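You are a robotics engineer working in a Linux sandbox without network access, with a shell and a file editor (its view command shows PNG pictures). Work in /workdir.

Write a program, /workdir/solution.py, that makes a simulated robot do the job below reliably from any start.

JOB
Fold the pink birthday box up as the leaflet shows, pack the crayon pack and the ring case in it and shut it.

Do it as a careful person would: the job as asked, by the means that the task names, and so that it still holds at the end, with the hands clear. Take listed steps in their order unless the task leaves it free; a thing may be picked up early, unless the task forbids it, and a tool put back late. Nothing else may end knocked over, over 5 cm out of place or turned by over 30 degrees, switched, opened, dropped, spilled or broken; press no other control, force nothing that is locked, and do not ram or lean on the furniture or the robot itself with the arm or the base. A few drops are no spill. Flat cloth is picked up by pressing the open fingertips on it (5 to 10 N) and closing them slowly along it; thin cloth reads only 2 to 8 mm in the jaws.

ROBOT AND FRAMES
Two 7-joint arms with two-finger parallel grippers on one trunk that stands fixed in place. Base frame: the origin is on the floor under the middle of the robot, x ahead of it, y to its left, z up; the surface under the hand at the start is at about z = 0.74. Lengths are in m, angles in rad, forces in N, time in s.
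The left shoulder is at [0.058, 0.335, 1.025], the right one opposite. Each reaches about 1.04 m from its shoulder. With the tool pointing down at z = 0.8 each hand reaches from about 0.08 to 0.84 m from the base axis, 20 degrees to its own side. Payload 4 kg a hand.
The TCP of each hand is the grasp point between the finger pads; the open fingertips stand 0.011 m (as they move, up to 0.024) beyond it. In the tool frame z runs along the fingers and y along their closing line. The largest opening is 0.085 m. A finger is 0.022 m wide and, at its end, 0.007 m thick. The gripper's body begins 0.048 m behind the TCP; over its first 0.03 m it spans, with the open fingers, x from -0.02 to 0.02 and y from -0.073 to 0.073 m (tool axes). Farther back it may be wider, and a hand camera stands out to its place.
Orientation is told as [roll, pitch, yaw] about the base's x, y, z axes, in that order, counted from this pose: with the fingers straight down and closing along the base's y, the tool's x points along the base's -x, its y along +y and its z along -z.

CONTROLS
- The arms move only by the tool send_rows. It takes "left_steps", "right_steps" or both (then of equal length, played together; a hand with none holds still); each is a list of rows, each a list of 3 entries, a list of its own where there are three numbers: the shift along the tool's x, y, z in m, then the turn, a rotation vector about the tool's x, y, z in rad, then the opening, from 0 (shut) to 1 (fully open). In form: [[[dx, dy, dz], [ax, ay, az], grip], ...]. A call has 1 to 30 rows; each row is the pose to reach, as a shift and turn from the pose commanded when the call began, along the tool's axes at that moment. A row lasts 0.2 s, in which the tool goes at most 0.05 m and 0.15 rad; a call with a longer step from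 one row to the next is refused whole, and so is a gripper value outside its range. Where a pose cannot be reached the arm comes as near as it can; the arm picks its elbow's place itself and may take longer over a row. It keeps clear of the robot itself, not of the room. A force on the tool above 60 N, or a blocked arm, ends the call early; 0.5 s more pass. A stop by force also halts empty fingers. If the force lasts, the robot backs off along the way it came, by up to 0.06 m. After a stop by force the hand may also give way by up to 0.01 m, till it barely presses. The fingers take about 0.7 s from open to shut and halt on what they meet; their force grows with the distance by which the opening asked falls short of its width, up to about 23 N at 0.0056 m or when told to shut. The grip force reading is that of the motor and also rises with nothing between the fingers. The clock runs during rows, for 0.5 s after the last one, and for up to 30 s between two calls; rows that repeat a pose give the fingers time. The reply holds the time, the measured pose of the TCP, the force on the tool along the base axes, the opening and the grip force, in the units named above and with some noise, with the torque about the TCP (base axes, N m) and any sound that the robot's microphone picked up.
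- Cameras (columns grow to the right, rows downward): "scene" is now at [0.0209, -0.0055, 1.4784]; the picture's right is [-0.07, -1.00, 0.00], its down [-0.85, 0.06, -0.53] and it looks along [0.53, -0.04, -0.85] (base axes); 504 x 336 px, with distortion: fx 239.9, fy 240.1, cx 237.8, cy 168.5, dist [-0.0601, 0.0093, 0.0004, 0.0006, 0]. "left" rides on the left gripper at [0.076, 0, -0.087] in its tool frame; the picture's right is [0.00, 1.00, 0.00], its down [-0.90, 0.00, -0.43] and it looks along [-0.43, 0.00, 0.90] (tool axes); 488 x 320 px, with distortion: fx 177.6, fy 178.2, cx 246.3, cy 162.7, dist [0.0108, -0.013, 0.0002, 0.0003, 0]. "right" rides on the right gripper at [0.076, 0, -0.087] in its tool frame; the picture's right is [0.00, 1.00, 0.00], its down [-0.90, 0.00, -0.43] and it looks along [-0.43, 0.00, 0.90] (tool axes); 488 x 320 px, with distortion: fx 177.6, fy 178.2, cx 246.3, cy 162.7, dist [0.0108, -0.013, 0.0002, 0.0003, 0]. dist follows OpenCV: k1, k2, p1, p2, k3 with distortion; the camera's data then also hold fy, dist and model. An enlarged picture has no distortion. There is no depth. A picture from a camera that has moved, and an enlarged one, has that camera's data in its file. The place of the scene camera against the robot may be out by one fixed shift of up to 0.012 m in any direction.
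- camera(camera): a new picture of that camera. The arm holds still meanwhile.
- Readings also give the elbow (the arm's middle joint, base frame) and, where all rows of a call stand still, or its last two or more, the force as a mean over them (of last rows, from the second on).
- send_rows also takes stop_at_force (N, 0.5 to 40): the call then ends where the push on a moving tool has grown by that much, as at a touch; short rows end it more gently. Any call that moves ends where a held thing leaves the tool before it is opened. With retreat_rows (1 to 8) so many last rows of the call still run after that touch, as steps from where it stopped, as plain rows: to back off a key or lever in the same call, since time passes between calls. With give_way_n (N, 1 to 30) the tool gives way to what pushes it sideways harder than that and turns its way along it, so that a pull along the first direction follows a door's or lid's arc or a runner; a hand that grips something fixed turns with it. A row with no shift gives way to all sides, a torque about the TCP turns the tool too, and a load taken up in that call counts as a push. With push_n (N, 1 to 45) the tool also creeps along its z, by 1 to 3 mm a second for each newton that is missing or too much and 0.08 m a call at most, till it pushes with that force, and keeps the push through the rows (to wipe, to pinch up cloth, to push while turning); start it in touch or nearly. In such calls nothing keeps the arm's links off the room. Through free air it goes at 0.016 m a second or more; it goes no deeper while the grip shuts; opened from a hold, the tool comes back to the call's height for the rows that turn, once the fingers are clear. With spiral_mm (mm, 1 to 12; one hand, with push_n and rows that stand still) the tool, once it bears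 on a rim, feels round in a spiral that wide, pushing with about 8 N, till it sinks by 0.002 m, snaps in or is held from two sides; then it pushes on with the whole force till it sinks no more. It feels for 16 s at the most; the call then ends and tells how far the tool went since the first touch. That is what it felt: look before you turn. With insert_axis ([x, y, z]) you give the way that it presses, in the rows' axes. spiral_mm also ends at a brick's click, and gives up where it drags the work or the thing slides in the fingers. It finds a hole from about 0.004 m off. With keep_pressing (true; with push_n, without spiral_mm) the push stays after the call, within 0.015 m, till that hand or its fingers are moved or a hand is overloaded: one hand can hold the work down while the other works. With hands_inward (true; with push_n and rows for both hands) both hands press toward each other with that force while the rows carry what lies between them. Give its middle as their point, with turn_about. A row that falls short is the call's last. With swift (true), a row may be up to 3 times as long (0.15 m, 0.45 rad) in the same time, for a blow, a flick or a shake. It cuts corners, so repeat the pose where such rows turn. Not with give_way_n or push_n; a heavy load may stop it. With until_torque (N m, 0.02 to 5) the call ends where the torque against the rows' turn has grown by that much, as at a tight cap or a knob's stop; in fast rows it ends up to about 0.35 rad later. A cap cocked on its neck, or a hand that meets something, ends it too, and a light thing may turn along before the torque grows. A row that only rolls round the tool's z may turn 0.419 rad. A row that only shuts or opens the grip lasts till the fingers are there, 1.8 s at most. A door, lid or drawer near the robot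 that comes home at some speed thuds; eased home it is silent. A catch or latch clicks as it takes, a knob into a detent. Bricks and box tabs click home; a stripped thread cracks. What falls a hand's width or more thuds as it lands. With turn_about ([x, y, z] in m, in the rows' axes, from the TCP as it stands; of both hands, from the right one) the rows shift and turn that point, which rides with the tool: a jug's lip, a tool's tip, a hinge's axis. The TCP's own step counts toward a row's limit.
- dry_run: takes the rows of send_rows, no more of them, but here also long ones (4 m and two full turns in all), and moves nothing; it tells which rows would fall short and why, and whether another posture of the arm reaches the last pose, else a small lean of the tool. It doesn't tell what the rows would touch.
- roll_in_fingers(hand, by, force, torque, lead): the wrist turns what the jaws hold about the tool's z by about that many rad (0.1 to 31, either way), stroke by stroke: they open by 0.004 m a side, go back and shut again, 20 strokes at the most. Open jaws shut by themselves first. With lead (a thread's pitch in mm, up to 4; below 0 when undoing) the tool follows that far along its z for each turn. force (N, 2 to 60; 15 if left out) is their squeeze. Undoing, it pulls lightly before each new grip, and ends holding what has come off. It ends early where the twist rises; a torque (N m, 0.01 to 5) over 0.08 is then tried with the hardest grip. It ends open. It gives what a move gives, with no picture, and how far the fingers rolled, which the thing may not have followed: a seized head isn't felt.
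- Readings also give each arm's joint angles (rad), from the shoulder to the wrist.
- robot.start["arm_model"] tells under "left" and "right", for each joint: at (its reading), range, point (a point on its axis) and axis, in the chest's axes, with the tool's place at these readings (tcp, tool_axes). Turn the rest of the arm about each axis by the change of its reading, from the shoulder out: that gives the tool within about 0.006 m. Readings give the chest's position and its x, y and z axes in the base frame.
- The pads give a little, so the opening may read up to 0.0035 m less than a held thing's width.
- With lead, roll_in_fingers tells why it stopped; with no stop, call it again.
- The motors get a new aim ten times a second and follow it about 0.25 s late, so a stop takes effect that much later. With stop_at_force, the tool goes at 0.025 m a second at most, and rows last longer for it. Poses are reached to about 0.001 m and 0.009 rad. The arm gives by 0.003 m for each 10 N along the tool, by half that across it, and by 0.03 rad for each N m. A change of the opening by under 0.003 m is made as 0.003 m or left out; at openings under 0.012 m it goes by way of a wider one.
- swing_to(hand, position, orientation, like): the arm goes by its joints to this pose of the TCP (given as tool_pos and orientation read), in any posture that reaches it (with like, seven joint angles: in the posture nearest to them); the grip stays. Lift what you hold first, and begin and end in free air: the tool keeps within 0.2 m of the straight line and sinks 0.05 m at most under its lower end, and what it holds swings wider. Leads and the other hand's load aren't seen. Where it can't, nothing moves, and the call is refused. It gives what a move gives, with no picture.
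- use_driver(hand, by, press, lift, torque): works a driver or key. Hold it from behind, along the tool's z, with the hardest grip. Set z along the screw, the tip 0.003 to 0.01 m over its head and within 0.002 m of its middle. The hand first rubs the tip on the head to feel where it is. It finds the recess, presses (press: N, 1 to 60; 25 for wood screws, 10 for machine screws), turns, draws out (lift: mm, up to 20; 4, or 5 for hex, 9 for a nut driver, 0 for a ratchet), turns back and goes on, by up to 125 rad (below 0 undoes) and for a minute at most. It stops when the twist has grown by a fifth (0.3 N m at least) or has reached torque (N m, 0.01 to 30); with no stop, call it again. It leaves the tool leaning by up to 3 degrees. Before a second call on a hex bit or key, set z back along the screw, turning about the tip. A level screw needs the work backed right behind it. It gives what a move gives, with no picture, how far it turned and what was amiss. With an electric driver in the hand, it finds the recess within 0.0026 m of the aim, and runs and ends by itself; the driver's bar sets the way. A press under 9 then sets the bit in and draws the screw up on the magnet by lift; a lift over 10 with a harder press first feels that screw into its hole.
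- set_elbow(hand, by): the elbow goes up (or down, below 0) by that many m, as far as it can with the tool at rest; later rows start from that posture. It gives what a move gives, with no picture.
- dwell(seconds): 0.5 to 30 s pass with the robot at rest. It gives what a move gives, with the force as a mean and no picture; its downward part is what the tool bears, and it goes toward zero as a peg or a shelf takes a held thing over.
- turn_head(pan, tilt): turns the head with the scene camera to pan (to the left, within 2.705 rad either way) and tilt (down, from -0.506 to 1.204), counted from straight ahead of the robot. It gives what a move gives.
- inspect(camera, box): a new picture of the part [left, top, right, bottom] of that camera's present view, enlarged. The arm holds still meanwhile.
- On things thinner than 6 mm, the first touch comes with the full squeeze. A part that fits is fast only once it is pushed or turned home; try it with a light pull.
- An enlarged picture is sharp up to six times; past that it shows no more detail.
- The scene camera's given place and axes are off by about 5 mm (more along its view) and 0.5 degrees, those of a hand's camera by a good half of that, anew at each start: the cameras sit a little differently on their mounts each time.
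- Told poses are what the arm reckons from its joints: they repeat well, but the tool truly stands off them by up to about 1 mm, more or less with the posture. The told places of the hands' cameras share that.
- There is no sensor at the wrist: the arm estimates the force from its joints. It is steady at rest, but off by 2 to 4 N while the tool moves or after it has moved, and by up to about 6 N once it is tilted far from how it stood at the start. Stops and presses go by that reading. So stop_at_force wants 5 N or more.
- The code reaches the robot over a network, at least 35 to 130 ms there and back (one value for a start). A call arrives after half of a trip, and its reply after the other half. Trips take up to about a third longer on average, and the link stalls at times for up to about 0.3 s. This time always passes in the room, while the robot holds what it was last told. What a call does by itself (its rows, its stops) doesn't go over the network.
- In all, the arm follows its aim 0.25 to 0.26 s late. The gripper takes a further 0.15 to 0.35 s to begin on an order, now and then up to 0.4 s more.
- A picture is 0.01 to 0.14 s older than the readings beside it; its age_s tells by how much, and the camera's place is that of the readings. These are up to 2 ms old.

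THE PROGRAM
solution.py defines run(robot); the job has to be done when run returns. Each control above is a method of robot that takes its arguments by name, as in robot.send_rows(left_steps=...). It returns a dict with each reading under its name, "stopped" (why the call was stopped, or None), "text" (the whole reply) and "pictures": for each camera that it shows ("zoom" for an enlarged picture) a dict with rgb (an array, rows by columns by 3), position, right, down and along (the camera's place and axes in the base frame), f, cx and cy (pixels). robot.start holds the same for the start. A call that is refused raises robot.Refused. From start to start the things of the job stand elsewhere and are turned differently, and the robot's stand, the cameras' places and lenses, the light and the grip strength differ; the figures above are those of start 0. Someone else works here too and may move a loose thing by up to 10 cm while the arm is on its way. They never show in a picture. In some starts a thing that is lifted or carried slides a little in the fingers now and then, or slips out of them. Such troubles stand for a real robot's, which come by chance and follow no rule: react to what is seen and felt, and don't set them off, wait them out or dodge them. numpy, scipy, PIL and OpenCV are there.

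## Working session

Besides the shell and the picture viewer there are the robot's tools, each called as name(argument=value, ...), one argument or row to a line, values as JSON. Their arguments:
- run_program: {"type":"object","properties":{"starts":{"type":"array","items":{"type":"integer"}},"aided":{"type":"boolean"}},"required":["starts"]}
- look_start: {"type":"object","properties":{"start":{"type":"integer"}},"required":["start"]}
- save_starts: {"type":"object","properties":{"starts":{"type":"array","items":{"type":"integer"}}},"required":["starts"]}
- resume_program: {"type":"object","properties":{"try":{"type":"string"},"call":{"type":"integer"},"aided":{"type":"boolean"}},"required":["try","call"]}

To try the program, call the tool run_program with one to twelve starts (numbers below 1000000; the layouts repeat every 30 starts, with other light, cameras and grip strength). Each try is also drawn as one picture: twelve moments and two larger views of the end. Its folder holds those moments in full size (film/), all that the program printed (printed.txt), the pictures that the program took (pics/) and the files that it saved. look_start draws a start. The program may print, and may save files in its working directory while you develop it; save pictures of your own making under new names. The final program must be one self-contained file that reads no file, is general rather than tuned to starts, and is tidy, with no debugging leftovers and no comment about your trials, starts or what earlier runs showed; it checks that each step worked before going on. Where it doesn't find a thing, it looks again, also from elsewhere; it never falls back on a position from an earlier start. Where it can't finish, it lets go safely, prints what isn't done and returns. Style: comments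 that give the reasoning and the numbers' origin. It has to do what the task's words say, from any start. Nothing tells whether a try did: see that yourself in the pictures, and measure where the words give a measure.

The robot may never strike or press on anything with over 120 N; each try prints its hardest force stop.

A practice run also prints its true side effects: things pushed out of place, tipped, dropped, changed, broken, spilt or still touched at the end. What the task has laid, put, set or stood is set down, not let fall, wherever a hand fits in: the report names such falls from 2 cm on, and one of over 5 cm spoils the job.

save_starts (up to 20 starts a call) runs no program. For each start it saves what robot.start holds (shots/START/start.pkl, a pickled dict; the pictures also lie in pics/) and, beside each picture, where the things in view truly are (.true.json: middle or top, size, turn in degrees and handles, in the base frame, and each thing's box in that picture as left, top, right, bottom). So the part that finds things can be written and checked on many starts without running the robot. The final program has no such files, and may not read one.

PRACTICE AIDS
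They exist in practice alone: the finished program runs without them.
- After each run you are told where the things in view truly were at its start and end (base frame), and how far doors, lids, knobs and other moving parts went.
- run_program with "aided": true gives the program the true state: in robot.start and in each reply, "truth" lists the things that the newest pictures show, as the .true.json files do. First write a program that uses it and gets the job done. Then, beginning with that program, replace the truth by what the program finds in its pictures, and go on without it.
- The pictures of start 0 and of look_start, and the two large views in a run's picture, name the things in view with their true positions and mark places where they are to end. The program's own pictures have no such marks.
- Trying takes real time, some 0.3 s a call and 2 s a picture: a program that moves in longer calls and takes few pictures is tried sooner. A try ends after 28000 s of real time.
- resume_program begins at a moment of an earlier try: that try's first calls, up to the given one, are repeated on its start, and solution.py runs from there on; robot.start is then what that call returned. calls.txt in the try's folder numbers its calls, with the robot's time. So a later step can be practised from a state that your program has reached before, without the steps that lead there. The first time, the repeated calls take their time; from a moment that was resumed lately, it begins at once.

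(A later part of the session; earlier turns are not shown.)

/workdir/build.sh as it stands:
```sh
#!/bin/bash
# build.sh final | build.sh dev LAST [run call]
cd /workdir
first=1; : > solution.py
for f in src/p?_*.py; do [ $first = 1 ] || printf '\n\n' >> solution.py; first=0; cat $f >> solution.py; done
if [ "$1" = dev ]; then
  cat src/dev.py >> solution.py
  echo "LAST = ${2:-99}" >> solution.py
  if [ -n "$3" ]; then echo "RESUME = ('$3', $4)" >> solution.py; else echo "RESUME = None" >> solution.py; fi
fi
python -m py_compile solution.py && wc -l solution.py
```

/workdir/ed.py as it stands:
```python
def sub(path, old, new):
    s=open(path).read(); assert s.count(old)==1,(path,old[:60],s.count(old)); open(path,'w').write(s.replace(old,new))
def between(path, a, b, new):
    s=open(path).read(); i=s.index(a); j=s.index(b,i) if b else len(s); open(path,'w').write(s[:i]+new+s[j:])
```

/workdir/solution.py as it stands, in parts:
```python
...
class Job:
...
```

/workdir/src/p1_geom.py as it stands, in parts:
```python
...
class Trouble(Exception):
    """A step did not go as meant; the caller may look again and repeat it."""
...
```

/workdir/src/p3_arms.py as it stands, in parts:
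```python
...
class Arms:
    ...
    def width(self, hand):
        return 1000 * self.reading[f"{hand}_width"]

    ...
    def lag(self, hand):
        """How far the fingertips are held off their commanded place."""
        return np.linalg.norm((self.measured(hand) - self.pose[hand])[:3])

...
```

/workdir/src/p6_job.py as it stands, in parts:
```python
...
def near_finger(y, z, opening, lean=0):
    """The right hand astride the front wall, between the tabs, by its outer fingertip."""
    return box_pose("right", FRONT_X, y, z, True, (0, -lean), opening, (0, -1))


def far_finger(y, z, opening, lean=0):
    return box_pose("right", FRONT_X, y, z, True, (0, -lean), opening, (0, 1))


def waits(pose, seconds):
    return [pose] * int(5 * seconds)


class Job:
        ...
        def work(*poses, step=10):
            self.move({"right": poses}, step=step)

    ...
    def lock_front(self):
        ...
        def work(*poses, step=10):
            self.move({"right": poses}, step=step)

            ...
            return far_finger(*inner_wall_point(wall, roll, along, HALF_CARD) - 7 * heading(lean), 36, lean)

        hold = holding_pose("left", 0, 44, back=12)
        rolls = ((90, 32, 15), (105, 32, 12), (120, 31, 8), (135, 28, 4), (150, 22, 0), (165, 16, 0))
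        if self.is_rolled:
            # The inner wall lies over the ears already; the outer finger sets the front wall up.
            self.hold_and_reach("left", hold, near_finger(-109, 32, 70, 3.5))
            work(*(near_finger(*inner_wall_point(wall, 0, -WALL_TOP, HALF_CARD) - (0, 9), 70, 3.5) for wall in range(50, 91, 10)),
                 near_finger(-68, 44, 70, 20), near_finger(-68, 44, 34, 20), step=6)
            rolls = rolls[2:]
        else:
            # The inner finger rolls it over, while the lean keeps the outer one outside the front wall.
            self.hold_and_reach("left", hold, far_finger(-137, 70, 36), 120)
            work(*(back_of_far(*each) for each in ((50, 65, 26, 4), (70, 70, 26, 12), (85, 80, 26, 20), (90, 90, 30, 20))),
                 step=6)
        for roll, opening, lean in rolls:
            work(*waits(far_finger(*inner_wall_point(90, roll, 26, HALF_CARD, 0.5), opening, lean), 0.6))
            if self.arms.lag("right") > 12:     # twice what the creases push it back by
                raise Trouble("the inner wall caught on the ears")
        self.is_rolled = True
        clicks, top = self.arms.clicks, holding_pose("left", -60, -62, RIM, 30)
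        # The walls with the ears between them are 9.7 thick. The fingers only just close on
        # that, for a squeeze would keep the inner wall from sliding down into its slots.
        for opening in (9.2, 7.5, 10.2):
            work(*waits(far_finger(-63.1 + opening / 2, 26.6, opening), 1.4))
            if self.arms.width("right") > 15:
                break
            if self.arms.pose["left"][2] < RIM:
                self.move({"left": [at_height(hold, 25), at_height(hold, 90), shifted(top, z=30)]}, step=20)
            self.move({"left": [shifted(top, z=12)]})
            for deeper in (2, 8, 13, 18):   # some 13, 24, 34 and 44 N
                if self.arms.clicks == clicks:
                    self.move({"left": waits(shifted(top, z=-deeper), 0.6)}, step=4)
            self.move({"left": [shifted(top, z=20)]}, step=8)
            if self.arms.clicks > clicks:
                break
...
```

```bash
cd /workdir; sed -n 300,356p src/p6_job.py; cat src/dev.py
```

```text
        def are_in():
            self.eyes.measure(f"{hand} side", *ears)
            return not left_out()

        def act():
            self.make_room()
            end = max([self.bend_for(90, 165)] + [min(bend + 10, 165) for bend in bends])
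            hold = holding_pose(OTHER[hand], -35 * SIGN[hand], 0)
            sweeps = [self.ear_sweep(hand, ears[name], self.angle(name), end) for name in left_out()]
            self.approach({OTHER[hand]: hold, hand: sweeps[0][0]})
            self.move({OTHER[hand]: [shifted(hold, z=10)]}, step=20)
            self.move({OTHER[hand]: [shifted(hold, z=-PRESS)]}, step=7)
            for sweep in sweeps:
                self.move({hand: [at_height(sweep[0], OVER), sweep[0]]}, step=25)
                self.move({hand: sweep + [at_height(sweep[-1], OVER)]}, step=13)
            bends.append(end)

        self.repeat(act, are_in)

    def ear_sweep(self, hand, toward, angle, end):
        """Shut fingers go round the ear's upright crease, low down, where they tilt the side least."""
        s = SIGN[hand]

        def behind(a, gap=0):
            along, out = vec(-s * sin(a), toward * cos(a)), vec(s * cos(a), toward * sin(a))
            # The fingers' half width: 11 by 7 at the tips, 7.5 by 13 higher up.
            half = max(np.abs(out) @ (7, 11), np.abs(out) @ (13, 7.5))
            return box_pose(hand, *vec(s * (SIDE_X + 1), toward * EAR_Y) + 38 * along + (HALF_CARD + half + gap) * out, 17)

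        first = max(0, angle - 15)
        return ([behind(first, 12 if first else 35)] + [behind(a) for a in np.arange(first, end, 12)]
                + waits(behind(end), 2.5) + [behind(a) for a in np.arange(end - 20, self.kept * end - 30, -15)])

    def square_sides(self):
        """Folding the ears pushes the sides out a little; both hands press them back at once."""
        def outside(hand, x):
            return box_pose(hand, SIGN[hand] * x, 0, 38, True, (SIGN[hand] * 4, 0))

        def are_upright():
            self.eyes.measure(*(f"{hand} side" for hand in HANDS))
            return min(self.angle(f"{hand} side") for hand in HANDS) > (72 if pressed else 86)

        def act():
            self.make_room()
            self.approach({hand: outside(hand, 125) for hand in HANDS})
            self.move({hand: [outside(hand, 125)] for hand in HANDS}, step=15)
            self.move({hand: waits(outside(hand, SIDE_X + 11.5), 1.2) + [outside(hand, 110)] for hand in HANDS}, step=8)
            pressed.append(True)

        pressed = []
        self.repeat(act, are_upright)

    def fold_front(self):
        def is_locked():
            if not self.is_rolled:
                self.eyes.measure("front wall", "inner wall", outcomes=({}, CREASED))


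# ================================================================= development harness
import pickle, time, traceback
np.set_printoptions(precision=1, suppress=True, linewidth=220)
DEV = dict(n=0, T={}, seen={}, k=0)
TR = open("trace.txt", "w", buffering=1)
def short(k): return "".join(w[0] for w in k.split())
def tname(n): return n.replace("pink birthday box", "").replace("lid wing", "wing").replace("lid flap", "flap").strip() or "box"
def take(rep):
    for t in rep.get("truth") or []: DEV["T"][tname(t["name"])] = dict(t, n=DEV["n"])
def true_frame():
    b = DEV["T"].get("box")
    return None if b is None else vec(b["centre"][0] * 1000, b["centre"][1] * 1000, b["yaw"])
_call = Arms.call
def call(self, control, **kw):
    DEV["n"] += 1
    rep = _call(self, control, **kw); take(rep)
    job = DEV["job"]; fr = job.eyes.frame; B = rotation(0, 0, fr[2]); out = []
    if control == "send_rows":
        for h in HANDS:
            if f"{h}_steps" in kw or abs(self.push(h)) > 6:
                p = self.measured(h); f = B.T @ vec(*self.reading[f"{h}_contact_force"])
                out.append("%s %s F%s w%.1f" % (h[0], np.round(B.T @ (p[:3] - (*fr[:2], 0))), np.round(f), self.width(h)))
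    for k, t in DEV["T"].items():
        if t["n"] != DEV["n"]: continue
        if "now" in t and k in PANELS:
            if abs(t["now"] - DEV["seen"].get(k, 0)) > 1.9: out.append("%s=%.0f" % (short(k), t["now"])); DEV["seen"][k] = t["now"]
        elif k in ("box", "crayon pack", "ring case") and "centre" in t:
            v = vec(*vec(*t["centre"]) * 1000, t["yaw"], t.get("tilt", 0)); old = DEV["seen"].get(k)
            if old is None or np.abs(v - old).max() > 1.9: out.append("%s@%s" % (short(k), np.round(v))); DEV["seen"][k] = v
    if control == "swing_to": out.append(kw["hand"] + str(DEV.get("q" + kw["hand"])) + "->" + str(np.round(rep[kw["hand"] + "_joint angles"], 2).tolist()))
    for h in HANDS: DEV["q" + h] = np.round(self.reading[h + "_joint angles"], 2).tolist()
    extra = {k: v for k, v in rep.items() if (k == "stopped" and v) or k == "heard" or "approached" in k}
    print(DEV["n"], "%.0f" % rep.get("t", 0), "" if control == "send_rows" else control, *out, str(extra)[:200] if extra else "", file=TR)
    if extra and list(extra) != ["heard"] or "thud" in str(extra): print("  !", DEV["n"], re.sub("[{}']|stopped|the commanded pose is now the measured one|, approached as far as the arm can", "", str(extra))[:110])
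    return rep
Arms.call = call
def dump(tag, *data):
    DEV["k"] += 1
    pickle.dump((data, {k: t for k, t in DEV["T"].items()}, DEV["n"]), open("%s_%03d.pkl" % (tag, DEV["n"]), "wb"))
def vdata(v): return dict(camera=v.camera, tint=v.tint, picture=dict(rgb=v.rgb, position=v.centre / 1000, right=v.axes[0], down=v.axes[1], along=v.axes[2], f=v.focal[0], fy=v.focal[1], cx=v.middle[0], cy=v.middle[1], dist=v.dist))
_fc = fit_creases
def fit_creases(view, state, creases, outcomes):
    new, share = _fc(view, state, creases, outcomes)
    dump("fit", vdata(view), state, list(creases), outcomes); tf = true_frame()
    msg = "share %.2f " % share + " ".join("%s=%.0f" % (short(k), new[k]) for k in creases)
    if tf is not None and DEV["T"]["box"]["n"] == DEV["n"]:
        e = vec(new["x"], new["y"], new["yaw"]) - tf
        errs = {short(k): round(new[k] - DEV["T"][k]["now"]) for k in CREASES if k in DEV["T"] and DEV["T"][k]["n"] == DEV["n"] and abs(new[k] - DEV["T"][k]["now"]) > 4}
        msg += " err %s %s" % (e, errs or "")
        if np.abs(e).max() > 4.2 or any(abs(v) > 18 and k not in ("wt", "iw", "f") for k, v in errs.items()): print("  ? fit", DEV["n"], msg)
    print("    fit", msg, file=TR)
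    return new, share
_ft = find_thing
def find_thing(view, name, state, base=0.0):
    r = _ft(view, name, state, base); t = DEV["T"].get(name)
    if not base: dump("thing" + name[0], vdata(view), state, name)
    msg = "%s %s %s" % (view.camera, name, r and (np.round(r[0]), round(r[1], 1)))
    if r and t: msg += " err %s" % vec(*r[0][:2] - vec(*t["centre"][:2]) * 1000, nearest(r[0][2] - t["yaw"], 0, 180 if name[0] == "c" else 90))
    print("    thing", msg, file=TR)
    return r
Arms.push = lambda self, hand: self.reading[hand + "_contact_force"][2]
_np = new_pink
def new_pink(*a):
    r = _np(*a)
    if r > 50: print("new pink", round(r), file=TR)
    return r
_cal = calibrate
def calibrate(views, state):
    dump("cal", [vdata(v) for v in views], state)
    r = _cal(views, state); tf = true_frame()
    print("cal", r and tf is not None and vec(r["x"], r["y"], r["yaw"]) - tf)
    return r
def run(robot):
    job = DEV["job"] = Job(robot); take(robot.start); first = 0; saved = {}
    if RESUME:
        saved = pickle.load(open("/workdir/runs/%s/state.pkl" % RESUME[0], "rb"))
        key = max(k for k in saved if k <= RESUME[1])
        first, pose, d, e = saved[key]
        if key == RESUME[1]: job.arms.pose = pose
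        else:
            for h in HANDS: job.arms.pose[h][YAW] = nearest(job.arms.pose[h][YAW], 150)
        job.__dict__.update(d); job.eyes.__dict__.update(e); DEV["n"] = RESUME[1]
        job.eyes.look()
    for i, (what, step) in enumerate(job.steps()):
        if i < first: continue
        if i >= LAST: break
        saved[DEV["n"]] = pickle.loads(pickle.dumps((i, job.arms.pose, {k: v for k, v in job.__dict__.items() if k not in ("arms", "eyes")}, dict(state=job.eyes.state, tints=job.eyes.tints))))
        pickle.dump(saved, open("state.pkl", "wb")); n = DEV["n"]
        print("==", i, what, file=TR)
        try: step()
        except Exception as e:
            print("FAILED", n, what, repr(e))
            if not isinstance(e, (GiveUp, Trouble)): print(traceback.format_exc()[-700:])
            break
        A = {k: t["now"] for k, t in DEV["T"].items() if "now" in t and k in PANELS}; old = DEV.get("A", {})
        print(n, *("%s%.0f" % (short(k), v) for k, v in A.items() if abs(v - old.get(k, 0)) > 6 and v > 0), end="|")
        DEV["A"] = A; DEV["kept"] = job.kept
    print("k%.2f" % job.kept)
```

```bash
cd /workdir; cat src/p4_eyes.py src/p5_plan.py; ls runs/061_start117
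```

```text
# ------------------------------------------------------------------------ eyes

HEAD_TILT = 1.03        # rad; centres the scene camera on the near half of the table


class Eyes:
    """Keeps the state of the box and of the cameras' mounts up to date from pictures."""

    def __init__(self, arms):
        self.arms = arms
        self.state = {"x": 500.0, "y": 0.0, "yaw": -90.0, **dict.fromkeys(CREASES, 0.0)}
        self.tints = {}
        self.scene = None

    @property
    def frame(self):
        return vec(self.state["x"], self.state["y"], self.state["yaw"])

    def view(self, camera):
        picture = self.arms.call("camera", camera=camera)["pictures"][camera]
        view = View(picture, camera, self.tints.get(camera))
        self.tints[camera] = view.tint
        return view

    def look(self):
        """The scene with the hands at rest."""
        self.scene = self.view("scene")
        return self.scene

    def close_up(self, points):
        """An enlarged view of these points and what lies round them."""
        pixels = self.scene.project(points, self.state)
        middle = (pixels.min(axis=0) + pixels.max(axis=0)) / 2
        half = np.maximum(np.ptp(pixels, axis=0) / 2 + 8, 30)
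        box = np.clip([middle - half, middle + half], 0, self.scene.pink.shape[::-1])
        picture = self.arms.call("inspect", camera="scene", box=box.ravel().tolist())["pictures"]["zoom"]
        return View(picture, "scene", self.scene.tint)

    def survey(self, hand, x, y, yaws):
        """Views from a hand, held high over a spot or as near to it as it reaches."""
        x, y = np.clip(x, 350, 560), SIGN[hand] * min(SIGN[hand] * y, 45)
        views = []
        for yaw in yaws:
            self.arms.move({hand: [vec(x, y, 180, yaw, 0, 0, 0)]}, step=45, exact=False)
            self.arms.call("dwell", seconds=0.5)    # a picture is a little older than its camera's place
            views.append(self.view(hand))
        self.arms.withdraw()
        return views

    def views(self):
        """The scene camera's view and, for as long as more are asked for, views from elsewhere."""
        yield self.look()
        for hand in HANDS:
            yield from self.survey(hand, 480, -SIGN[hand] * 170, (250, 70))
        for pan in (0.6, -0.6):
            self.arms.call("turn_head", pan=pan, tilt=HEAD_TILT)
            view = self.look()
            self.arms.call("turn_head", pan=0, tilt=HEAD_TILT)
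            ahead = self.look()
            yield from (view, ahead)

    def find_box(self, outcomes=({},)):
        # The flat blank may point any way; a shut box looks the same from behind, but turns little.
        yaws = range(-270, 90, 4) if self.state["back wall"] < 15 else self.state["yaw"] + np.arange(-44, 45, 4)
        for view in self.views():
            guesses = [locate_box(view, {**self.state, **outcome}, yaws) for outcome in outcomes]
            state, (share,) = max((fit_box([view], guess, POSE_SPREADS, (12, 8, 5, 3, 3)) for guess in guesses),
                                  key=lambda fit: fit[1])
            if share > 0.3:
                self.state = state
                return
        raise GiveUp("the box is nowhere to be seen")

    def calibrate(self):
        """Find the flat blank, and with it the errors of the cameras' mounts."""
        for _ in range(3):
            self.find_box()
            before = self.frame
            # The blank's length lies along the pictures' width, as far as the wrists turn.
            middle, yaw = before[:2] + 55 * heading(before[2] + 90), np.clip(before[2] + 180, 25, 85)
            views = [view for hand in HANDS for view in self.survey(hand, *middle, (yaw + 180, yaw))]
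            self.find_box()
            if np.abs(self.frame - before).max() < 3:
                state = calibrate(views + [self.close_up(np.vstack(panel_corners(self.state)))], self.state)
                if state:
                    self.state = state
                    return
        raise GiveUp("the cameras do not agree on where the blank lies")

    def measure(self, *creases, outcomes=({},)):
        """Update the box's pose and these creases; seek the box anew if it is not where it was."""
        def fit():
            extremes = [{**self.state, **dict.fromkeys(creases, angle)} for angle in (0, 90)] + [self.state]
            view = self.close_up(np.vstack([np.vstack(panel_corners(state)) for state in extremes]))
            return fit_creases(view, self.state, creases, outcomes)

        self.look()
        state, share = fit()
        if share < 0.5:     # a true fit shows 0.65 or more of its borders, a false one under 0.3
            self.find_box(outcomes)
            state, share = fit()
        self.state = state

    def confirm(self):
        """With the hands over the box: they can only hide pink, so new pink shows that it was moved."""
        if new_pink(self.scene, self.view("scene"), self.state) > 300:
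            raise Trouble("the box is not where it was")

    def spot(self, view, name):
        """The place of a thing in this view, or None."""
        found = find_thing(view, name, self.state)
        if found and map_of(panel_corners(self.state))[cell_at(found[0])]:
            found = find_thing(view, name, self.state, 2 * HALF_CARD)
        return found[0] if found and found[1] < 3.5 else None

    def find(self, name):
        for view in self.views():
            place = self.spot(view, name)
            if place is not None:
                return place
        raise GiveUp(f"the {name} is nowhere to be seen")

    def refind(self, name, place, hand):
        """With the hand over a thing: its exact place, which must be near the known one."""
        for look in (lambda: self.view(hand), lambda: self.close_up(thing_corners(name, place))):
            found = self.spot(look(), name)
            if found is not None and np.linalg.norm(found[:2] - place[:2]) < 25:
                return found
        raise Trouble(f"the {name} is not where it was")
# -------------------------------------------------------------------- planning

# The box is worked on with its lid pointing 28 degrees to the robot's right. There both
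# hands reach every panel, and the right hand gets behind the raised lid.
WORK_YAW = -118.0
WORK_SPOTS = [(x, y) for x in (400, 420, 440) for y in (10, -15, 35, 60)]


def room_needed(state, goal):
    """The cells that the box sweeps on its way to `goal`, and that folding takes there."""
    start = vec(state["x"], state["y"], state["yaw"])
    way = [panel_corners(posed(state, start + (goal - start) * t)) for t in np.linspace(0, 1, 8)]
    swept = [np.vstack(pair) for one, following in zip(way, way[1:]) for pair in zip(one, following)]
    flat = panel_corners(posed(dict.fromkeys(CREASES, 0.0), goal))
    # A finger that goes under a panel's edge comes down outside it.
    fingers = np.array([(-148, 0), (148, 0), (-135, 193), (135, 193), (0, 298), (0, -188)])
    return map_of(swept + flat + [goal[:2] + fingers @ planar(goal[2]).T, start[:2] + fingers[:2] @ planar(start[2]).T])


def is_in_the_way(name, place, room):
    return distance_to(room)[map_of([thing_corners(name, place)])].min(initial=np.inf) < 14


def grip_pose(name, place, yaw, lean):
    """The pads hold the lower part of the thing; a lean about their axis keeps them flat on it."""
    return vec(*place[:2], place[3] + SIZES[name][2] / 3, yaw % 360, *lean * heading(yaw), FULL - 3)


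def grips(name, place, table):
    """Cost, hand, yaw and lean of the grips that take a thing across its width, the plainest first."""
    length, width, _, _ = SIZES[name]
    off_table = distance_to(table)
    found = []
    for hand in HANDS:
        for yaw in place[2] + np.arange(0, 360, 90 if length == width else 180):
            for lean in (0, 12, -12, 24, -24):
                pose = grip_pose(name, place, yaw, lean)
                if within_reach(hand, pose):
                    # The camera stands out 100 from the fingers; what is not table may be in its way.
                    risk = off_table[cell_at(place[:2] - 100 * heading(yaw))]
                    cost = 3 * abs(lean) + risk + 0.1 * abs(pose[YAW] - 160) + 0.1 * SIGN[hand] * place[1]
                    found.append((cost, hand, pose[YAW], lean))
    return sorted(found)


def parking(name, place, taken, table):
    """Cost, grip and the hand's goal for setting a thing aside: near by, well on the table, not far back."""
    options = [(np.inf, None, None)]
    choices = grips(name, place, table)
    for turn in (0, 30, -30, 60, -60, 90, -90):
        footprint = map_of([thing_corners(name, vec(*MAP_SPOTS[15, 15], place[2] + turn, 0))])[:31, :31]
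        gap, inset = (cv2.erode(distance_to(cells), footprint.astype(np.uint8)) for cells in (taken, ~table))
        free = (gap > 22) & (inset > 8)
        costs = (0.3 * np.linalg.norm(MAP_SPOTS - place[:2], axis=2) + 2 * np.maximum(40 - inset, 0)
                 + np.maximum(MAP_SPOTS[..., 0] - 600, 0) + 0.3 * abs(turn))[free]
        order = np.argsort(costs)[:3000:5]
        for effort, hand, yaw, lean in choices:
            for cost, spot in zip(effort + costs[order], MAP_SPOTS[free][order]):
                if cost > options[-1][0]:
                    break
                goal, upright = (grip_pose(name, vec(*spot, 0, 0), yaw + turn, each) for each in (lean, 0))
                if within_reach(hand, goal) and within_reach(hand, upright):
                    options.append((cost, (hand, yaw, lean), goal))
                    break
    return options[-1]


def cells_taken(room, places, but):
    return room | map_of([thing_corners(name, place) for name, place in places.items() if name != but])


def choose_workplace(state, places, table):
    """The pose for the box that has most table under it and needs fewest things moved."""
    off_table = distance_to(table) > 8
    costs = {}
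    for spot in WORK_SPOTS:
        goal = vec(*spot, WORK_YAW)
        corners = dict(zip(PANELS, panel_corners(posed(state, goal))))
        # Stiff creases carry the front panels over the table's edge; the rest is pressed on.
        cost = np.linalg.norm(goal[:2] - WORK_SPOTS[0]) + sum(
            (map_of([corners[name]]) & off_table).sum() * (0.03 if "front" in name or name in ROLL else 2)
            for name in PANELS)
        room = room_needed(state, goal)
        for name, place in places.items():
            if is_in_the_way(name, place, room):
                cost += 20 + min(parking(name, place, cells_taken(room, places, name), table)[0], 1000) / 2
        costs[spot] = cost
    return vec(*min(costs, key=costs.get), WORK_YAW)
cal_022.pkl
calls.txt
film
film.png
fit_026.pkl
fit_028.pkl
fit_040.pkl
fit_042.pkl
fit_051.pkl
fit_061.pkl
fit_063.pkl
fit_065.pkl
fit_078.pkl
fit_080.pkl
fit_082.pkl
fit_096.pkl
fit_098.pkl
fit_100.pkl
fit_114.pkl
fit_116.pkl
fit_118.pkl
fit_127.pkl
fit_129.pkl
fit_131.pkl
fit_153.pkl
fit_155.pkl
fit_173.pkl
fit_175.pkl
fit_192.pkl
fit_194.pkl
fit_211.pkl
fit_213.pkl
fit_230.pkl
fit_232.pkl
fit_245.pkl
fit_262.pkl
fit_264.pkl
fit_281.pkl
fit_283.pkl
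fit_300.pkl
pics
printed.txt
solution.py
state.pkl
thingc_023.pkl
thingc_028.pkl
thingc_042.pkl
thingc_051.pkl
thingc_065.pkl
thingc_082.pkl
thingc_100.pkl
thingc_118.pkl
thingc_131.pkl
thingc_155.pkl
thingc_175.pkl
thingc_194.pkl
thingc_213.pkl
thingc_232.pkl
thingc_234.pkl
thingc_245.pkl
thingc_264.pkl
thingc_283.pkl
thingr_024.pkl
thingr_028.pkl
thingr_042.pkl
thingr_051.pkl
thingr_065.pkl
thingr_082.pkl
thingr_100.pkl
thingr_118.pkl
thingr_131.pkl
thingr_155.pkl
thingr_175.pkl
thingr_194.pkl
thingr_213.pkl
thingr_232.pkl
thingr_245.pkl
thingr_264.pkl
thingr_283.pkl
trace.txt
```

```bash
cd /workdir; awk '$1>=145 && $1<=215' runs/061_start117/trace.txt | cut -c1-260 | head -90
```

```text
145 292  l [ 1. 46.  7.] F[ 0. -3. 21.] w0.0 r [  6. -65.  79.] F[-3. -3. -5.] w3.1 
146 294  l [ 1. 46.  6.] F[ 0. -2. 19.] w0.0 r [  6. -44.  82.] F[0. 0. 0.] w44.5 b@[ 407.    9.  741. -117.    0.] bw=0 rfe=86 fw=68 wt=10 iw=43 
147 300  l [ 1. 46.  6.] F[ 0. -2. 19.] w0.0 r [  6. -15.  47.] F[-1.  1.  5.] w45.2 ls=87 rfe=88 fw=80 wt=18 iw=102 
148 304  l [ 1. 46.  6.] F[ 0. -2. 19.] w0.0 r [   6. -113.  110.] F[ 0.  0. -1.] w44.1 rfe=85 fw=45 wt=9 iw=45 
149 305  l [  0.  44. 111.] F[ 1. -0. -1.] w0.0 r [   6. -113.  110.] F[ 0.  0. -0.] w44.1 ls=83 
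150 309  l [-313. -175.  150.] F[ 1. -1. -1.] w0.0 r [337. 179. 152.] F[-0. -1. -1.] w0.0 
151 312 swing_to right[-0.38, 0.28, -0.31, 2.03, 0.1, 0.85, 0.01]->[-0.86, 0.44, -1.0, 2.01, 0.46, 0.94, -0.37] 
152 0 camera 
153 0 inspect 
154 0 camera 
155 0 inspect 
156 318  l [ -0.  44. 120.] F[-1. -1.  1.] w0.0 r [   6. -156.  119.] F[-0. -1. -2.] w36.3 
157 0 camera 
158 320  l [ 0. 44. 18.] F[ 0. -1.  1.] w0.0 r [   6. -155.   82.] F[-2.  1. -1.] w36.3 
159 321  l [ 1. 45.  6.] F[ 0. -5. 19.] w0.0 r [   6. -155.   70.] F[-0.  1. -1.] w36.3 
160 326  l [ 1. 45.  6.] F[ 1. -5. 19.] w0.0 r [  6. -59.  53.] F[-4. -0.  1.] w36.3 lfe=91 rfe=91 fw=90 wt=15 iw=76 
161 327  l [ 1. 45.  6.] F[ 0. -4. 19.] w0.0 r [  7. -52.  55.] F[ 1. -3.  1.] w32.4 iw=78 
162 328  l [ 1. 45.  6.] F[ 0. -4. 19.] w0.0 r [  6. -52.  49.] F[-0. -3.  4.] w32.0 iw=88 
163 330  l [ 1. 45.  6.] F[ 0. -4. 19.] w0.0 r [  5. -53.  43.] F[-1. -2.  3.] w30.8 wt=17 iw=101 
164 331  l [ 1. 45.  6.] F[ 0. -4. 19.] w0.0 r [  6. -55.  39.] F[ 0. -1.  5.] w28.1 iw=110 
165 333  l [ 1. 45.  6.] F[ 0. -4. 19.] w0.0 r [  5. -57.  36.] F[ 1. -1.  7.] w25.4 wt=20 iw=117 
166 334  l [ 1. 45.  6.] F[ 0. -4. 19.] w0.0 r [  6. -58.  35.] F[ 1.  2. 12.] w21.8 ls=85 wt=23 iw=120 
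167 337  l [ 1. 45.  6.] F[ 0. -4. 19.] w0.0 r [  6. -61.  31.] F[2. 3. 8.] w15.2 wt=38 iw=125 
168 339  l [ 1. 45.  6.] F[ 0. -4. 19.] w0.0 r [  6. -63.  25.] F[-1.  2.  1.] w40.6 wt=28 iw=117 
169 341  l [  0.  44. 109.] F[-1. -1. -0.] w0.0 r [  6. -63. 110.] F[-2.  0. -1.] w40.2 ls=83 lfe=87 rfe=85 fw=52 wt=17 iw=69 
170 345  l [-315. -175.  149.] F[ 1. -2. -0.] w0.0 r [340. 168. 152.] F[-3.  1. -1.] w0.0 
171 350 swing_to right[0.13, 0.26, 0.31, 2.05, -0.11, 0.85, 0.24]->[-0.87, 0.44, -1.0, 2.01, 0.46, 0.94, -0.36] 
172 0 camera 
173 0 inspect 
174 0 camera 
175 0 inspect 
176 355  l [-0. 43. 69.] F[0. 1. 0.] w0.0 r [  6. -74.  62.] F[-1.  2. -1.] w69.8 
177 0 camera 
178 357  l [-0. 44. 17.] F[-0. -1. -0.] w0.0 r [  6. -74.  46.] F[-0.  3. -1.] w69.8 
179 358  l [-0. 44.  6.] F[-2. -7. 22.] w0.0 r [  6. -74.  34.] F[-0.  1.  1.] w69.8 
180 362  l [-0. 44.  6.] F[-2. -6. 22.] w0.0 r [  6. -57.  57.] F[-0.  1. -1.] w49.5 rfe=88 fw=76 wt=-8 iw=107 
181 364  l [-0. 45.  6.] F[-2. -5. 22.] w0.0 r [  6. -54.  46.] F[ 2. -1.  6.] w49.1 wt=1 
182 365  l [-0. 45.  6.] F[-2. -5. 21.] w0.0 r [  6. -54.  43.] F[ 3.  0. 11.] w48.8 ls=86 wt=5 iw=109 
183 366  l [-0. 45.  6.] F[-2. -5. 22.] w0.0 r [  6. -54.  37.] F[2. 5. 6.] w47.6 ls=88 fw=80 rs=88 wt=8 iw=114 
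184 367  l [-0. 45.  6.] F[-2. -5. 22.] w0.0 r [  6. -53.  35.] F[4. 8. 9.] w46.8 iw=116 
185 369  l [-0. 45.  6.] F[-2. -6. 22.] w0.0 r [  6. -53.  32.] F[ 2. 13.  7.] w45.2 lfe=89 iw=120 
186 371  l [-0. 45.  6.] F[-2. -6. 22.] w0.0 r [  6. -53.  31.] F[ 2. 14.  8.] w44.1 fw=82 
187 373  l [ 0. 45.  6.] F[-2. -6. 22.] w0.0 r [  6. -64.  22.] F[-1.  1. -1.] w64.4 ls=83 lfe=87 rfe=85 fw=61 rs=85 iw=69 
188 374  l [  1.  44. 110.] F[ 0.  0. -0.] w0.0 r [  6. -63. 110.] F[-2. -0. -1.] w64.4 b@[ 409.    9.  742. -118.    0.] fw=52 
189 378  l [-314. -175.  150.] F[ 1. -1. -1.] w0.0 r [341. 170. 157.] F[-2. -0.  0.] w0.0 
190 382 swing_to right[0.15, 0.26, 0.34, 2.04, -0.12, 0.86, 0.25]->[-0.87, 0.44, -1.0, 2.01, 0.45, 0.94, -0.36] 
191 0 camera 
192 0 inspect 
193 0 camera 
194 0 inspect 
195 388  l [ 1. 44. 69.] F[-0. -0. -0.] w0.0 r [  6. -74.  62.] F[-1.  0. -0.] w70.6 
196 0 camera 
197 390  l [-0. 44. 18.] F[-0. -0.  0.] w0.0 r [  6. -74.  47.] F[-2.  2. -1.] w70.6 
198 392  l [ 1. 43.  6.] F[-1. -6. 20.] w0.0 r [  6. -74.  34.] F[-2.  1.  0.] w70.6 
199 396  l [ 1. 45.  6.] F[-1. -5. 20.] w0.0 r [  6. -56.  56.] F[ 1.  2. -1.] w49.9 rfe=87 fw=75 wt=-10 iw=101 
200 397  l [ 1. 45.  6.] F[-1. -5. 19.] w0.0 r [  6. -54.  45.] F[ 1. -1.  2.] w49.9 wt=1 
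201 398  l [ 1. 45.  6.] F[-1. -5. 19.] w0.0 r [  6. -56.  43.] F[ 2. -3. 10.] w49.9 wt=6 
202 400  l [ 1. 45.  6.] F[-1. -5. 19.] w0.0 r [  6. -55.  38.] F[ 2.  0. 10.] w49.5 ls=86 wt=9 iw=105 
203 401  l [ 1. 45.  6.] F[-1. -5. 19.] w0.0 r [  6. -54.  37.] F[ 3.  4. 14.] w49.5 
204 403  l [ 1. 45.  6.] F[-1. -5. 19.] w0.0 r [  6. -54.  35.] F[ 4.  9. 14.] w49.1 iw=108 
205 405  l [ 1. 45.  6.] F[-1. -5. 19.] w0.0 r [  6. -54.  33.] F[ 3. 11. 15.] w48.8 ls=88 fw=77 rs=88 iw=110 
206 406  l [ 1. 45.  6.] F[-1. -5. 19.] w0.0 r [  6. -63.  21.] F[-1. -1.  1.] w69.0 ls=83 rfe=85 fw=57 rs=85 wt=4 iw=69 
207 409  l [  1.  43. 109.] F[-0. -0.  0.] w0.0 r [  6. -63. 110.] F[-1.  2. -2.] w69.0 b@[ 411.    9.  742. -118.    0.] fw=52 
208 412  l [-313. -178.  149.] F[ 0. -1. -0.] w0.0 r [340. 169. 158.] F[-3.  1. -1.] w0.0 
209 417 swing_to right[0.15, 0.26, 0.33, 2.05, -0.11, 0.86, 0.25]->[-0.87, 0.44, -1.0, 2.01, 0.46, 0.94, -0.36] 
210 0 camera 
211 0 inspect 
212 0 camera 
213 0 inspect 
214 422  l [ 0. 44. 70.] F[-0. -1.  1.] w0.0 r [  6. -74.  62.] F[-1.  2.  0.] w71.0 
215 0 camera 
```

```bash
cd /workdir; for s in 116 113; do echo "--- $s"; awk '/== 6/{p=1} /== 7/{p=0} p' runs/061_start$s/trace.txt | grep -v -E "camera|inspect|swing_to|thing" | sed -E 's/l \[[^]]*\] F\[[^]]*\] w0.0 r/r/' | cut -c1-170 | sed -n '20,48p'; done; sed -n 1,12p runs/061_start117/calls.txt | cut -c1-200
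```

```text
--- 116
149 305  r [   6. -113.  110.] F[ 2. -0. -2.] w44.4 
150 309  r [348. 157. 152.] F[-0. -3. -0.] w0.0 
    fit share 0.82 fw=47 iw=46 err [ 0.9  0.  -0.4] 
    fit share 0.87  err [ 0.8 -0.3 -0.3] 
156 318  r [   5. -156.  119.] F[ 0.  0. -2.] w36.9 
158 320  r [   6. -155.   82.] F[ 1. -0.  0.] w36.9 
159 321  r [   6. -155.   70.] F[ 1. -1.  1.] w36.9 
160 326  r [  6. -59.  53.] F[ 1. -2.  3.] w36.9 rfe=91 lfe=91 lbe=84 fw=90 wt=15 iw=75 
161 327  r [  7. -52.  55.] F[ 2. -3. -2.] w32.4 iw=77 
162 328  r [  6. -52.  51.] F[ 3. -3.  6.] w32.4 iw=84 
163 330  r [  6. -53.  44.] F[ 2. -2.  4.] w31.6 wt=18 iw=96 
165 333  r [  5. -54.  38.] F[ 1. -2.  3.] w28.4 
166 335  r [  5. -57.  36.] F[ 2. -3.  7.] w24.8 wt=20 iw=119 
167 336  r [  5. -58.  34.] F[ 3. -0. 12.] w21.6 wt=23 iw=121 
168 339  r [  5. -61.  31.] F[2. 2. 8.] w14.9 rs=87 ls=87 wt=38 iw=125 
169 342  l [-60. -62.  89.] F[-2. -2.  2.] w0.0 wt=49 iw=123 
170 343  l [-60. -62.  70.] F[-1. -2. -0.] w0.0 
171 345  l [-60. -61.  62.] F[-0. -3. 15.] w0.0 wt=53 
173 349  r [  6. -63.  26.] F[ 2.  1. -1.] w9.6 
174 350  l [-60. -62.  79.] F[-0. -1.  1.] w0.0 
175 352  r [  6. -63.  25.] F[ 1. -0. -1.] w40.4 
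176 354  r [  6. -63. 111.] F[ 1.  1. -3.] w40.4 
177 358  r [350. 148. 151.] F[ 1. -1. -1.] w0.0 
    fit share 0.93 fw=89 err [ 1.6 -0.1 -0.2] 
--- 113
163 317  r [   6. -113.  110.] F[-0. -1. -2.] w44.2 
164 321  r [341. 172. 152.] F[ 1. -0.  0.] w0.0 
    fit share 0.78 fw=47 iw=57 err [ 1.  -0.7 -0.5] {'wt': -9, 'iw': 10}
    fit share 0.81  err [ 0.8 -1.  -0.5] {'wt': -9, 'iw': 10}
170 329  r [   6. -155.  119.] F[ 1. -0. -1.] w35.8 
172 331  r [   6. -155.   82.] F[-1. -1. -1.] w35.8 
173 332  r [   6. -156.   70.] F[-0. -0.  0.] w35.8 
174 337  r [  6. -59.  53.] F[ 0. -2.  2.] w35.8 lfe=91 fw=91 wt=14 iw=76 rfe=91 
175 338  r [  6. -52.  56.] F[-1. -2.  1.] w32.0 
176 339  r [  5. -52.  49.] F[-0. -1.  2.] w32.0 iw=88 
177 340  r [  6. -53.  43.] F[ 1. -0.  4.] w32.0 wt=17 iw=99 
178 342  r [  7. -54.  38.] F[-0.  2.  2.] w28.5 wt=19 iw=111 
179 343  r [  6. -55.  36.] F[1. 1. 9.] w27.2 iw=115 
180 344  r [  6. -56.  34.] F[ 3.  2. 12.] w23.7 wt=23 iw=119 
181 347  r [  6. -59.  30.] F[1. 4. 6.] w17.9 ls=86 rs=86 wt=32 iw=124 
182 350  r [  6. -63.  26.] F[-3.  1.  4.] w41.3 wt=25 iw=121 
183 351  r [  6. -63. 111.] F[ 0. -1. -0.] w40.3 b@[ 406.    9.  741. -117.    0.] ls=84 lfe=87 rs=84 fw=51 wt=14 iw=69 rfe=86 
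184 355  r [342. 162. 151.] F[-1. -2.  0.] w0.0 
    fit share 0.81 fw=51 err [0.4 0.  0.3] {'wt': 26}
    fit share 0.79  err [0.1 0.  0.3] {'wt': 26}
190 365  r [  6. -73.  62.] F[-0. -0.  1.] w70.7 
192 366  r [  7. -74.  46.] F[ 1. -1.  0.] w70.7 
193 367  r [  6. -74.  34.] F[-1. -1. -1.] w70.7 
194 371  r [  6. -57.  57.] F[ 0. -3. -2.] w51.2 fw=74 wt=1 iw=89 
195 373  r [  6. -55.  45.] F[ 2. -4.  5.] w49.9 wt=6 iw=95 
196 374  r [  6. -57.  42.] F[ 2. -6. 10.] w49.9 fw=72 wt=11 iw=97 
197 375  r [  6. -58.  40.] F[ 3. -3. 14.] w49.9 wt=14 
198 376  r [  6. -57.  35.] F[ 2.  1. 13.] w49.6 ls=87 rs=87 iw=102 
199 378  r [  6. -57.  34.] F[ 2.  3. 14.] w49.6 
1 1.2 s turn_head
2 10.6 s swing_to
3 19.6 s swing_to
4 19.8 s camera
5 23.2 s send_rows
6 24.3 s dwell
7 24.4 s camera
8 29.8 s send_rows
9 30.9 s dwell
10 30.9 s camera
11 31.7 s send_rows
12 34.9 s send_rows
```

```bash
cd /workdir; python - <<'E'
import glob,re
for f in sorted(glob.glob('runs/0[56]*_start1*/trace.txt')):
    t=open(f).read()
    m=re.search(r'== 6.*?(== 7|\Z)',t,re.S)
    if not m: continue
    L=m.group(0).splitlines()
    st={}
    out=[]
    for l in L:
        if not l[:1].isdigit(): continue
        for k,v in re.findall(r'\b(fw|wt|iw)=(-?\d+)',l): st[k]=int(v)
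        w=re.search(r'r \[([^]]*)\] F\[([^]]*)\] w([\d.]+)',l)
        if w and st.get('iw',0)>100 and 9<float(w.group(3))<24 and len(out)<3:
            out.append('%s w%s wt%d iw%d'%(l.split()[0],w.group(3),st['wt'],st['iw']))
    print(f.split('/')[1], out, 'clicks',m.group(0).count('click'))
E
```

```text
051_start14 ['184 w19.6 wt25 iw124', '185 w14.0 wt40 iw124', '186 w11.6 wt50 iw124'] clicks 2
054_start100 ['182 w18.0 wt57 iw101', '183 w10.8 wt61 iw115', '189 w16.4 wt57 iw108'] clicks 2
054_start101 ['193 w21.5 wt21 iw120', '194 w15.1 wt33 iw125', '213 w20.0 wt29 iw118'] clicks 2
054_start102 ['212 w22.0 wt23 iw119', '213 w14.4 wt38 iw124', '214 w11.6 wt50 iw122'] clicks 2
054_start103 ['180 w21.6 wt23 iw120', '181 w14.7 wt37 iw124', '182 w11.2 wt51 iw122'] clicks 2
054_start105 ['180 w20.0 wt23 iw125', '181 w14.8 wt38 iw125', '182 w12.4 wt48 iw123'] clicks 2
054_start106 ['197 w22.7 wt23 iw118', '198 w16.3 wt35 iw124', '217 w21.8 wt30 iw116'] clicks 2
054_start107 ['166 w22.1 wt24 iw121', '167 w15.6 wt38 iw124', '186 w22.1 wt32 iw116'] clicks 2
054_start108 ['179 w23.7 wt19 iw117', '180 w17.9 wt29 iw124', '199 w22.1 wt26 iw118'] clicks 2
058_start120 ['166 w20.7 wt26 iw120', '167 w13.7 wt42 iw124', '168 w10.7 wt53 iw121'] clicks 2
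058_start121 ['167 w20.0 wt22 iw126', '168 w16.5 wt34 iw126', '187 w20.8 wt30 iw119'] clicks 2
058_start124 ['179 w21.7 wt24 iw121', '180 w14.4 wt39 iw124', '181 w12.0 wt49 iw122'] clicks 2
058_start125 ['192 w21.2 wt23 iw120', '193 w13.6 wt40 iw124', '194 w11.2 wt52 iw121'] clicks 2
058_start126 ['180 w20.5 wt26 iw120', '181 w13.2 wt43 iw124'] clicks 2
058_start127 ['166 w20.9 wt26 iw119', '167 w13.7 wt40 iw125', '168 w11.2 wt51 iw122'] clicks 0
058_start128 ['186 w22.0 wt23 iw120', '187 w15.5 wt36 iw125', '206 w20.5 wt32 iw116'] clicks 2
058_start129 ['167 w22.0 wt24 iw119', '168 w15.6 wt36 iw125', '187 w21.7 wt30 iw116'] clicks 2
059_start127 [] clicks 0
060_start127 ['204 w18.7 wt45 iw110', '205 w10.1 wt58 iw119'] clicks 2
061_start109 ['179 w21.6 wt25 iw122', '180 w14.7 wt40 iw124'] clicks 2
061_start110 ['180 w21.6 wt23 iw121', '181 w15.2 wt37 iw124', '199 w20.4 wt30 iw118'] clicks 2
061_start112 ['179 w20.1 wt24 iw123', '180 w15.1 wt36 iw123', '197 w23.6 wt27 iw113'] clicks 2
061_start113 ['180 w23.7 wt23 iw119', '181 w17.9 wt32 iw124', '273 w21.1 wt23 iw122'] clicks 2
061_start114 ['167 w21.1 wt25 iw120', '168 w13.6 wt44 iw124', '169 w11.2 wt53 iw121'] clicks 2
061_start115 ['219 w22.4 wt24 iw120', '220 w17.6 wt32 iw125', '237 w21.1 wt29 iw117'] clicks 2
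061_start116 ['167 w21.6 wt23 iw121', '168 w14.9 wt38 iw125'] clicks 2
061_start117 ['166 w21.8 wt23 iw120', '167 w15.2 wt38 iw125'] clicks 0
061_start118 ['355 w19.9 wt25 iw122', '356 w13.2 wt44 iw122', '357 w11.2 wt52 iw122'] clicks 2
061_start119 ['193 w21.2 wt26 iw120', '194 w13.7 wt43 iw124', '199 w10.1 wt68 iw110'] clicks 2
```

```bash
cd /workdir; python - <<'E'
from ed import sub, between
p='src/p6_job.py'
sub(p,'''                 near_finger(-68, 44, 70, 20), near_finger(-68, 44, 34, 20), step=6)''','''                 near_finger(-68, 49, 70, 20), near_finger(-68, 49, 34, 20), step=6)''')
sub(p,'''            if self.arms.lag("right") > 12:     # twice what the creases push it back by
                raise Trouble("the inner wall caught on the ears")
        self.is_rolled = True
''','''            if self.arms.lag("right") > 12:     # twice what the creases push it back by
                raise Trouble("the inner wall caught on the ears")
            if self.arms.width("right") > 42:
                self.is_rolled = False
                raise Trouble("the fingers met the inner wall's edge")
''')
sub(p,'''            work(*waits(far_finger(-63.1 + opening / 2, 26.6, opening), 1.4))
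            if self.arms.width("right") > 15:
                break
''','''            for _ in range(5):      # the creases give way slowly
                work(*waits(far_finger(-63.1 + opening / 2, 26.6, opening), 1.6))
                if self.arms.width("right") < 13:
                    break
            else:
                break
            self.is_rolled = True
''')
E
./build.sh dev 7 061_start117 155; grep -n "== 6" -A3 runs/061_start113/trace.txt | head; grep -n "== 6" -A3 runs/061_start115/trace.txt | head -5
```

```text
1714 solution.py
186:== 6 raising and locking the front wall
187-142 0 camera 
188-143 0 inspect 
189-    fit share 0.77 fw=0 iw=-0 err [ 0.8 -0.3 -0.4] 
240:== 6 raising and locking the front wall
241-181 0 camera 
242-182 0 inspect 
243-    fit share 0.84 fw=-0 iw=-1 err [ 1.8  0.2 -1.1] 
```

resume_program(
  try="061_start117",
  call=155,
  aided=true,
)

```text
start 117: the program ran to its end; ended at 366 s after 30 calls; force stops 0; side effects: none; picture: runs/062_start117/film.png
truly, at the start (base frame, m): pink birthday box middle [0.469, -0.002, 0.741], turned -69.0 degrees; crayon pack middle [0.634, -0.246, 0.748], turned -48.0 degrees; pink birthday box inside top [0.47, -0.001, 0.743], turned -69.0 degrees; ring case middle [0.404, 0.204, 0.753], turned 156.0 degrees; pink birthday box left back ear middle [0.515, 0.131, 0.741], turned to 0.0 degrees (shut 90.0, open 0.0); pink birthday box left lid wing middle [0.604, 0.154, 0.741], turned to 0.0 degrees (shut 90.0, open 0.0); pink birthday box left side middle [0.43, 0.098, 0.741], turned to -0.0 degrees (shut 90.0, open 0.0); pink birthday box back wall middle [0.555, 0.032, 0.741], turned to -0.0 degrees (shut 90.0, open 0.0); pink birthday box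 lid middle [0.636, 0.063, 0.741], turned to -0.0 degrees (shut 90.0, open 0.0); pink birthday box left front ear middle [0.344, 0.064, 0.741], turned to -0.0 degrees (shut 90.0, open 0.0); pink birthday box lid flap middle [0.713, 0.093, 0.741], turned to 0.0 degrees (shut 90.0, open 0.0); pink birthday box right front ear middle [0.421, -0.135, 0.741], turned to -0.0 degrees (shut 90.0, open 0.0); pink birthday box front wall middle [0.383, -0.035, 0.741], turned to -0.0 degrees (shut 90.0, open 0.0); pink birthday box right side middle [0.508, -0.102, 0.741], turned to -0.0 degrees (shut 90.0, open 0.0); pink birthday box right lid wing middle [0.673, -0.025, 0.741], turned to 0.0 degrees (shut 90.0, open 0.0); pink birthday box right back ear middle [0.593, -0.068, 0.741], turned to 0.0 degrees (shut 90.0, open 0.0)
truly, at the end (base frame, m): pink birthday box middle [0.409, 0.008, 0.742], turned -118.0 degrees; crayon pack middle [0.634, -0.246, 0.748], turned -48.0 degrees; pink birthday box inside top [0.41, 0.007, 0.743], turned -118.0 degrees; ring case middle [0.404, 0.204, 0.753], turned 156.0 degrees; pink birthday box right lid wing middle [0.525, -0.162, 0.742], turned to 0.0 degrees (shut 90.0, open 0.0); pink birthday box left front ear middle [0.377, 0.084, 0.768], turned to 89.6 degrees (shut 90.0, open 0.0); pink birthday box left side middle [0.447, 0.08, 0.767], turned to 88.9 degrees (shut 90.0, open 0.0); pink birthday box right back ear middle [0.442, -0.07, 0.768], turned to 85.3 degrees (shut 90.0, open 0.0); pink birthday box right side middle [0.371, -0.065, 0.767], turned to 88.9 degrees (shut 90.0, open 0.0); screen frame middle [0.7, 0.445, 0.748], turned -10.0 degrees; pink birthday box wall top middle [0.353, 0.037, 0.793], turned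 to 78.5 degrees (shut 90.0, open 0.0); pink birthday box front wall middle [0.35, 0.039, 0.767], turned to 89.6 degrees (shut 90.0, open 0.0); pink birthday box inner wall middle [0.356, 0.035, 0.769], turned to 100.5 degrees (shut 90.0, open 0.0); pink birthday box lid middle [0.568, -0.076, 0.741], turned to 0.0 degrees (shut 90.0, open 0.0); pink birthday box back wall middle [0.491, -0.035, 0.742], turned to -0.0 degrees (shut 90.0, open 0.0); pink birthday box left back ear middle [0.494, 0.024, 0.768], turned to 80.7 degrees (shut 90.0, open 0.0)
truly, parts that move: pink birthday box left back ear turns from 90 (shut) to 0 (open) degrees: 0 at the start, -27.9 to 147.3 on the way, 80.7 at the end; pink birthday box left lid wing turns from 90 (shut) to 0 (open) degrees: 0 at the start, 0 to 0 on the way, 0 at the end; pink birthday box left side turns from 90 (shut) to 0 (open) degrees: -0 at the start, -0 to 146.9 on the way, 88.9 at the end; pink birthday box back wall turns from 90 (shut) to 0 (open) degrees: -0 at the start, -1.2 to 3.1 on the way, -0 at the end; pink birthday box lid turns from 90 (shut) to 0 (open) degrees: -0 at the start, -0.1 to 0.2 on the way, 0 at the end; pink birthday box left front ear turns from 90 (shut) to 0 (open) degrees: -0 at the start, -27.9 to 150.4 on the way, 89.6 at the end; pink birthday box lid flap turns from 90 (shut) to 0 (open) degrees: 0 at the start, 0 to 0 on the way, -0 at the end; pink birthday box right front ear turns from 90 (shut) to 0 (open) degrees: -0 at the start, -43.7 to 147.2 on the way, 89.6 at the end
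  ! 177 :  in row 4 (right hand): the held thing left the tool; , heard: click, click
156 lfe90 ls89 rbe85 rs89 iw100 wt78 fw90 lbe81 rfe90|k0.58
```

```bash
cd /workdir; ./build.sh dev 7 061_start117 171; cat >> solution.py <<'E'
_ff = Job.fold_front
def ff(self):
    self.is_rolled = True
    _ff(self)
Job.fold_front = ff
E
tail -12 runs/062_start117/trace.txt | cut -c1-200; sed -n 14,26p runs/062_start117/trace.txt | cut -c1-200
```

```text
1714 solution.py
175 346  l [-60. -61.  70.] F[-0. -0.  1.] w0.0 
176 348  l [-61. -61.  62.] F[ 0. -1. 15.] w0.0 iw=120 wt=57 
177 350  l [-61. -57.  58.] F[-0.  2.  1.] w0.0 iw=97 wt=82 {'stopped': 'stopped in row 4 (right hand): the held thing left the tool; the commanded pose is now the measured one', 'heard': 'click, clic
178 352  l [-60. -62.  54.] F[-1.  3.  3.] w0.0 r [  6. -63.  26.] F[-0. -3.  1.] w17.5 b@[ 410.   14.  743. -112.    1.] 
179 353  l [-60. -63.  79.] F[ 0.  0. -1.] w0.0 b@[ 409.    7.  742. -118.    0.] iw=100 
180 356  r [  6. -63.  25.] F[-1.  1. -0.] w40.2 wt=78 
181 357  l [-60. -63. 110.] F[-1. -0. -2.] w0.0 r [  6. -62. 110.] F[-2. -1. -2.] w40.2 
182 361  l [-315. -176.  150.] F[-0. -0. -1.] w0.0 r [341. 168. 151.] F[-1. -1. -1.] w0.0 
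183 366 swing_to right[0.15, 0.26, 0.33, 2.05, -0.11, 0.85, 0.24]->[-0.87, 0.44, -1.0, 2.01, 0.46, 0.94, -0.37] 
184 0 camera 
185 0 inspect 
    fit share 0.91 fw=90 err [ 2.1  0.3 -0.3] {'lbe': 5}
164 323  l [-1. 45.  6.] F[-3. -5. 21.] w0.0 r [   6. -156.   71.] F[-2.  1.  0.] w36.3 lbe=81 
165 328  l [-1. 46.  6.] F[-3. -5. 21.] w0.0 r [  5. -59.  54.] F[-2.  0.  3.] w36.3 lfe=91 iw=74 wt=14 fw=90 rfe=91 
166 329  l [-1. 46.  6.] F[-3. -4. 21.] w0.0 r [  6. -53.  56.] F[ 0. -0.  0.] w32.4 iw=77 
167 330  l [-1. 46.  6.] F[-3. -4. 21.] w0.0 r [  5. -52.  52.] F[0. 0. 4.] w32.0 iw=84 
168 331  l [-1. 46.  6.] F[-3. -4. 21.] w0.0 r [  5. -53.  45.] F[-1. -1.  2.] w31.6 iw=97 wt=17 
169 333  l [-1. 46.  6.] F[-2. -4. 22.] w0.0 r [  5. -55.  41.] F[2. 1. 5.] w28.5 iw=107 
170 334  l [-1. 46.  6.] F[-2. -3. 21.] w0.0 r [  5. -56.  39.] F[ 1. -0. 10.] w25.0 iw=115 wt=19 
171 336  l [-1. 46.  6.] F[-2. -3. 21.] w0.0 r [  5. -58.  37.] F[ 2.  3. 12.] w21.1 ls=85 iw=120 wt=23 
172 339  l [-1. 46.  6.] F[-2. -3. 21.] w0.0 r [  5. -61.  33.] F[1. 4. 8.] w15.2 iw=125 wt=36 
173 342  l [-1. 46.  6.] F[-2. -3. 21.] w0.0 r [  5. -62.  31.] F[0. 2. 5.] w12.9 ls=87 rs=87 iw=123 wt=46 
174 345  l [-60. -62.  89.] F[ 0. -0.  0.] w0.0 wt=51 
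175 346  l [-60. -61.  70.] F[-0. -0.  1.] w0.0 
176 348  l [-61. -61.  62.] F[ 0. -1. 15.] w0.0 iw=120 wt=57 
```

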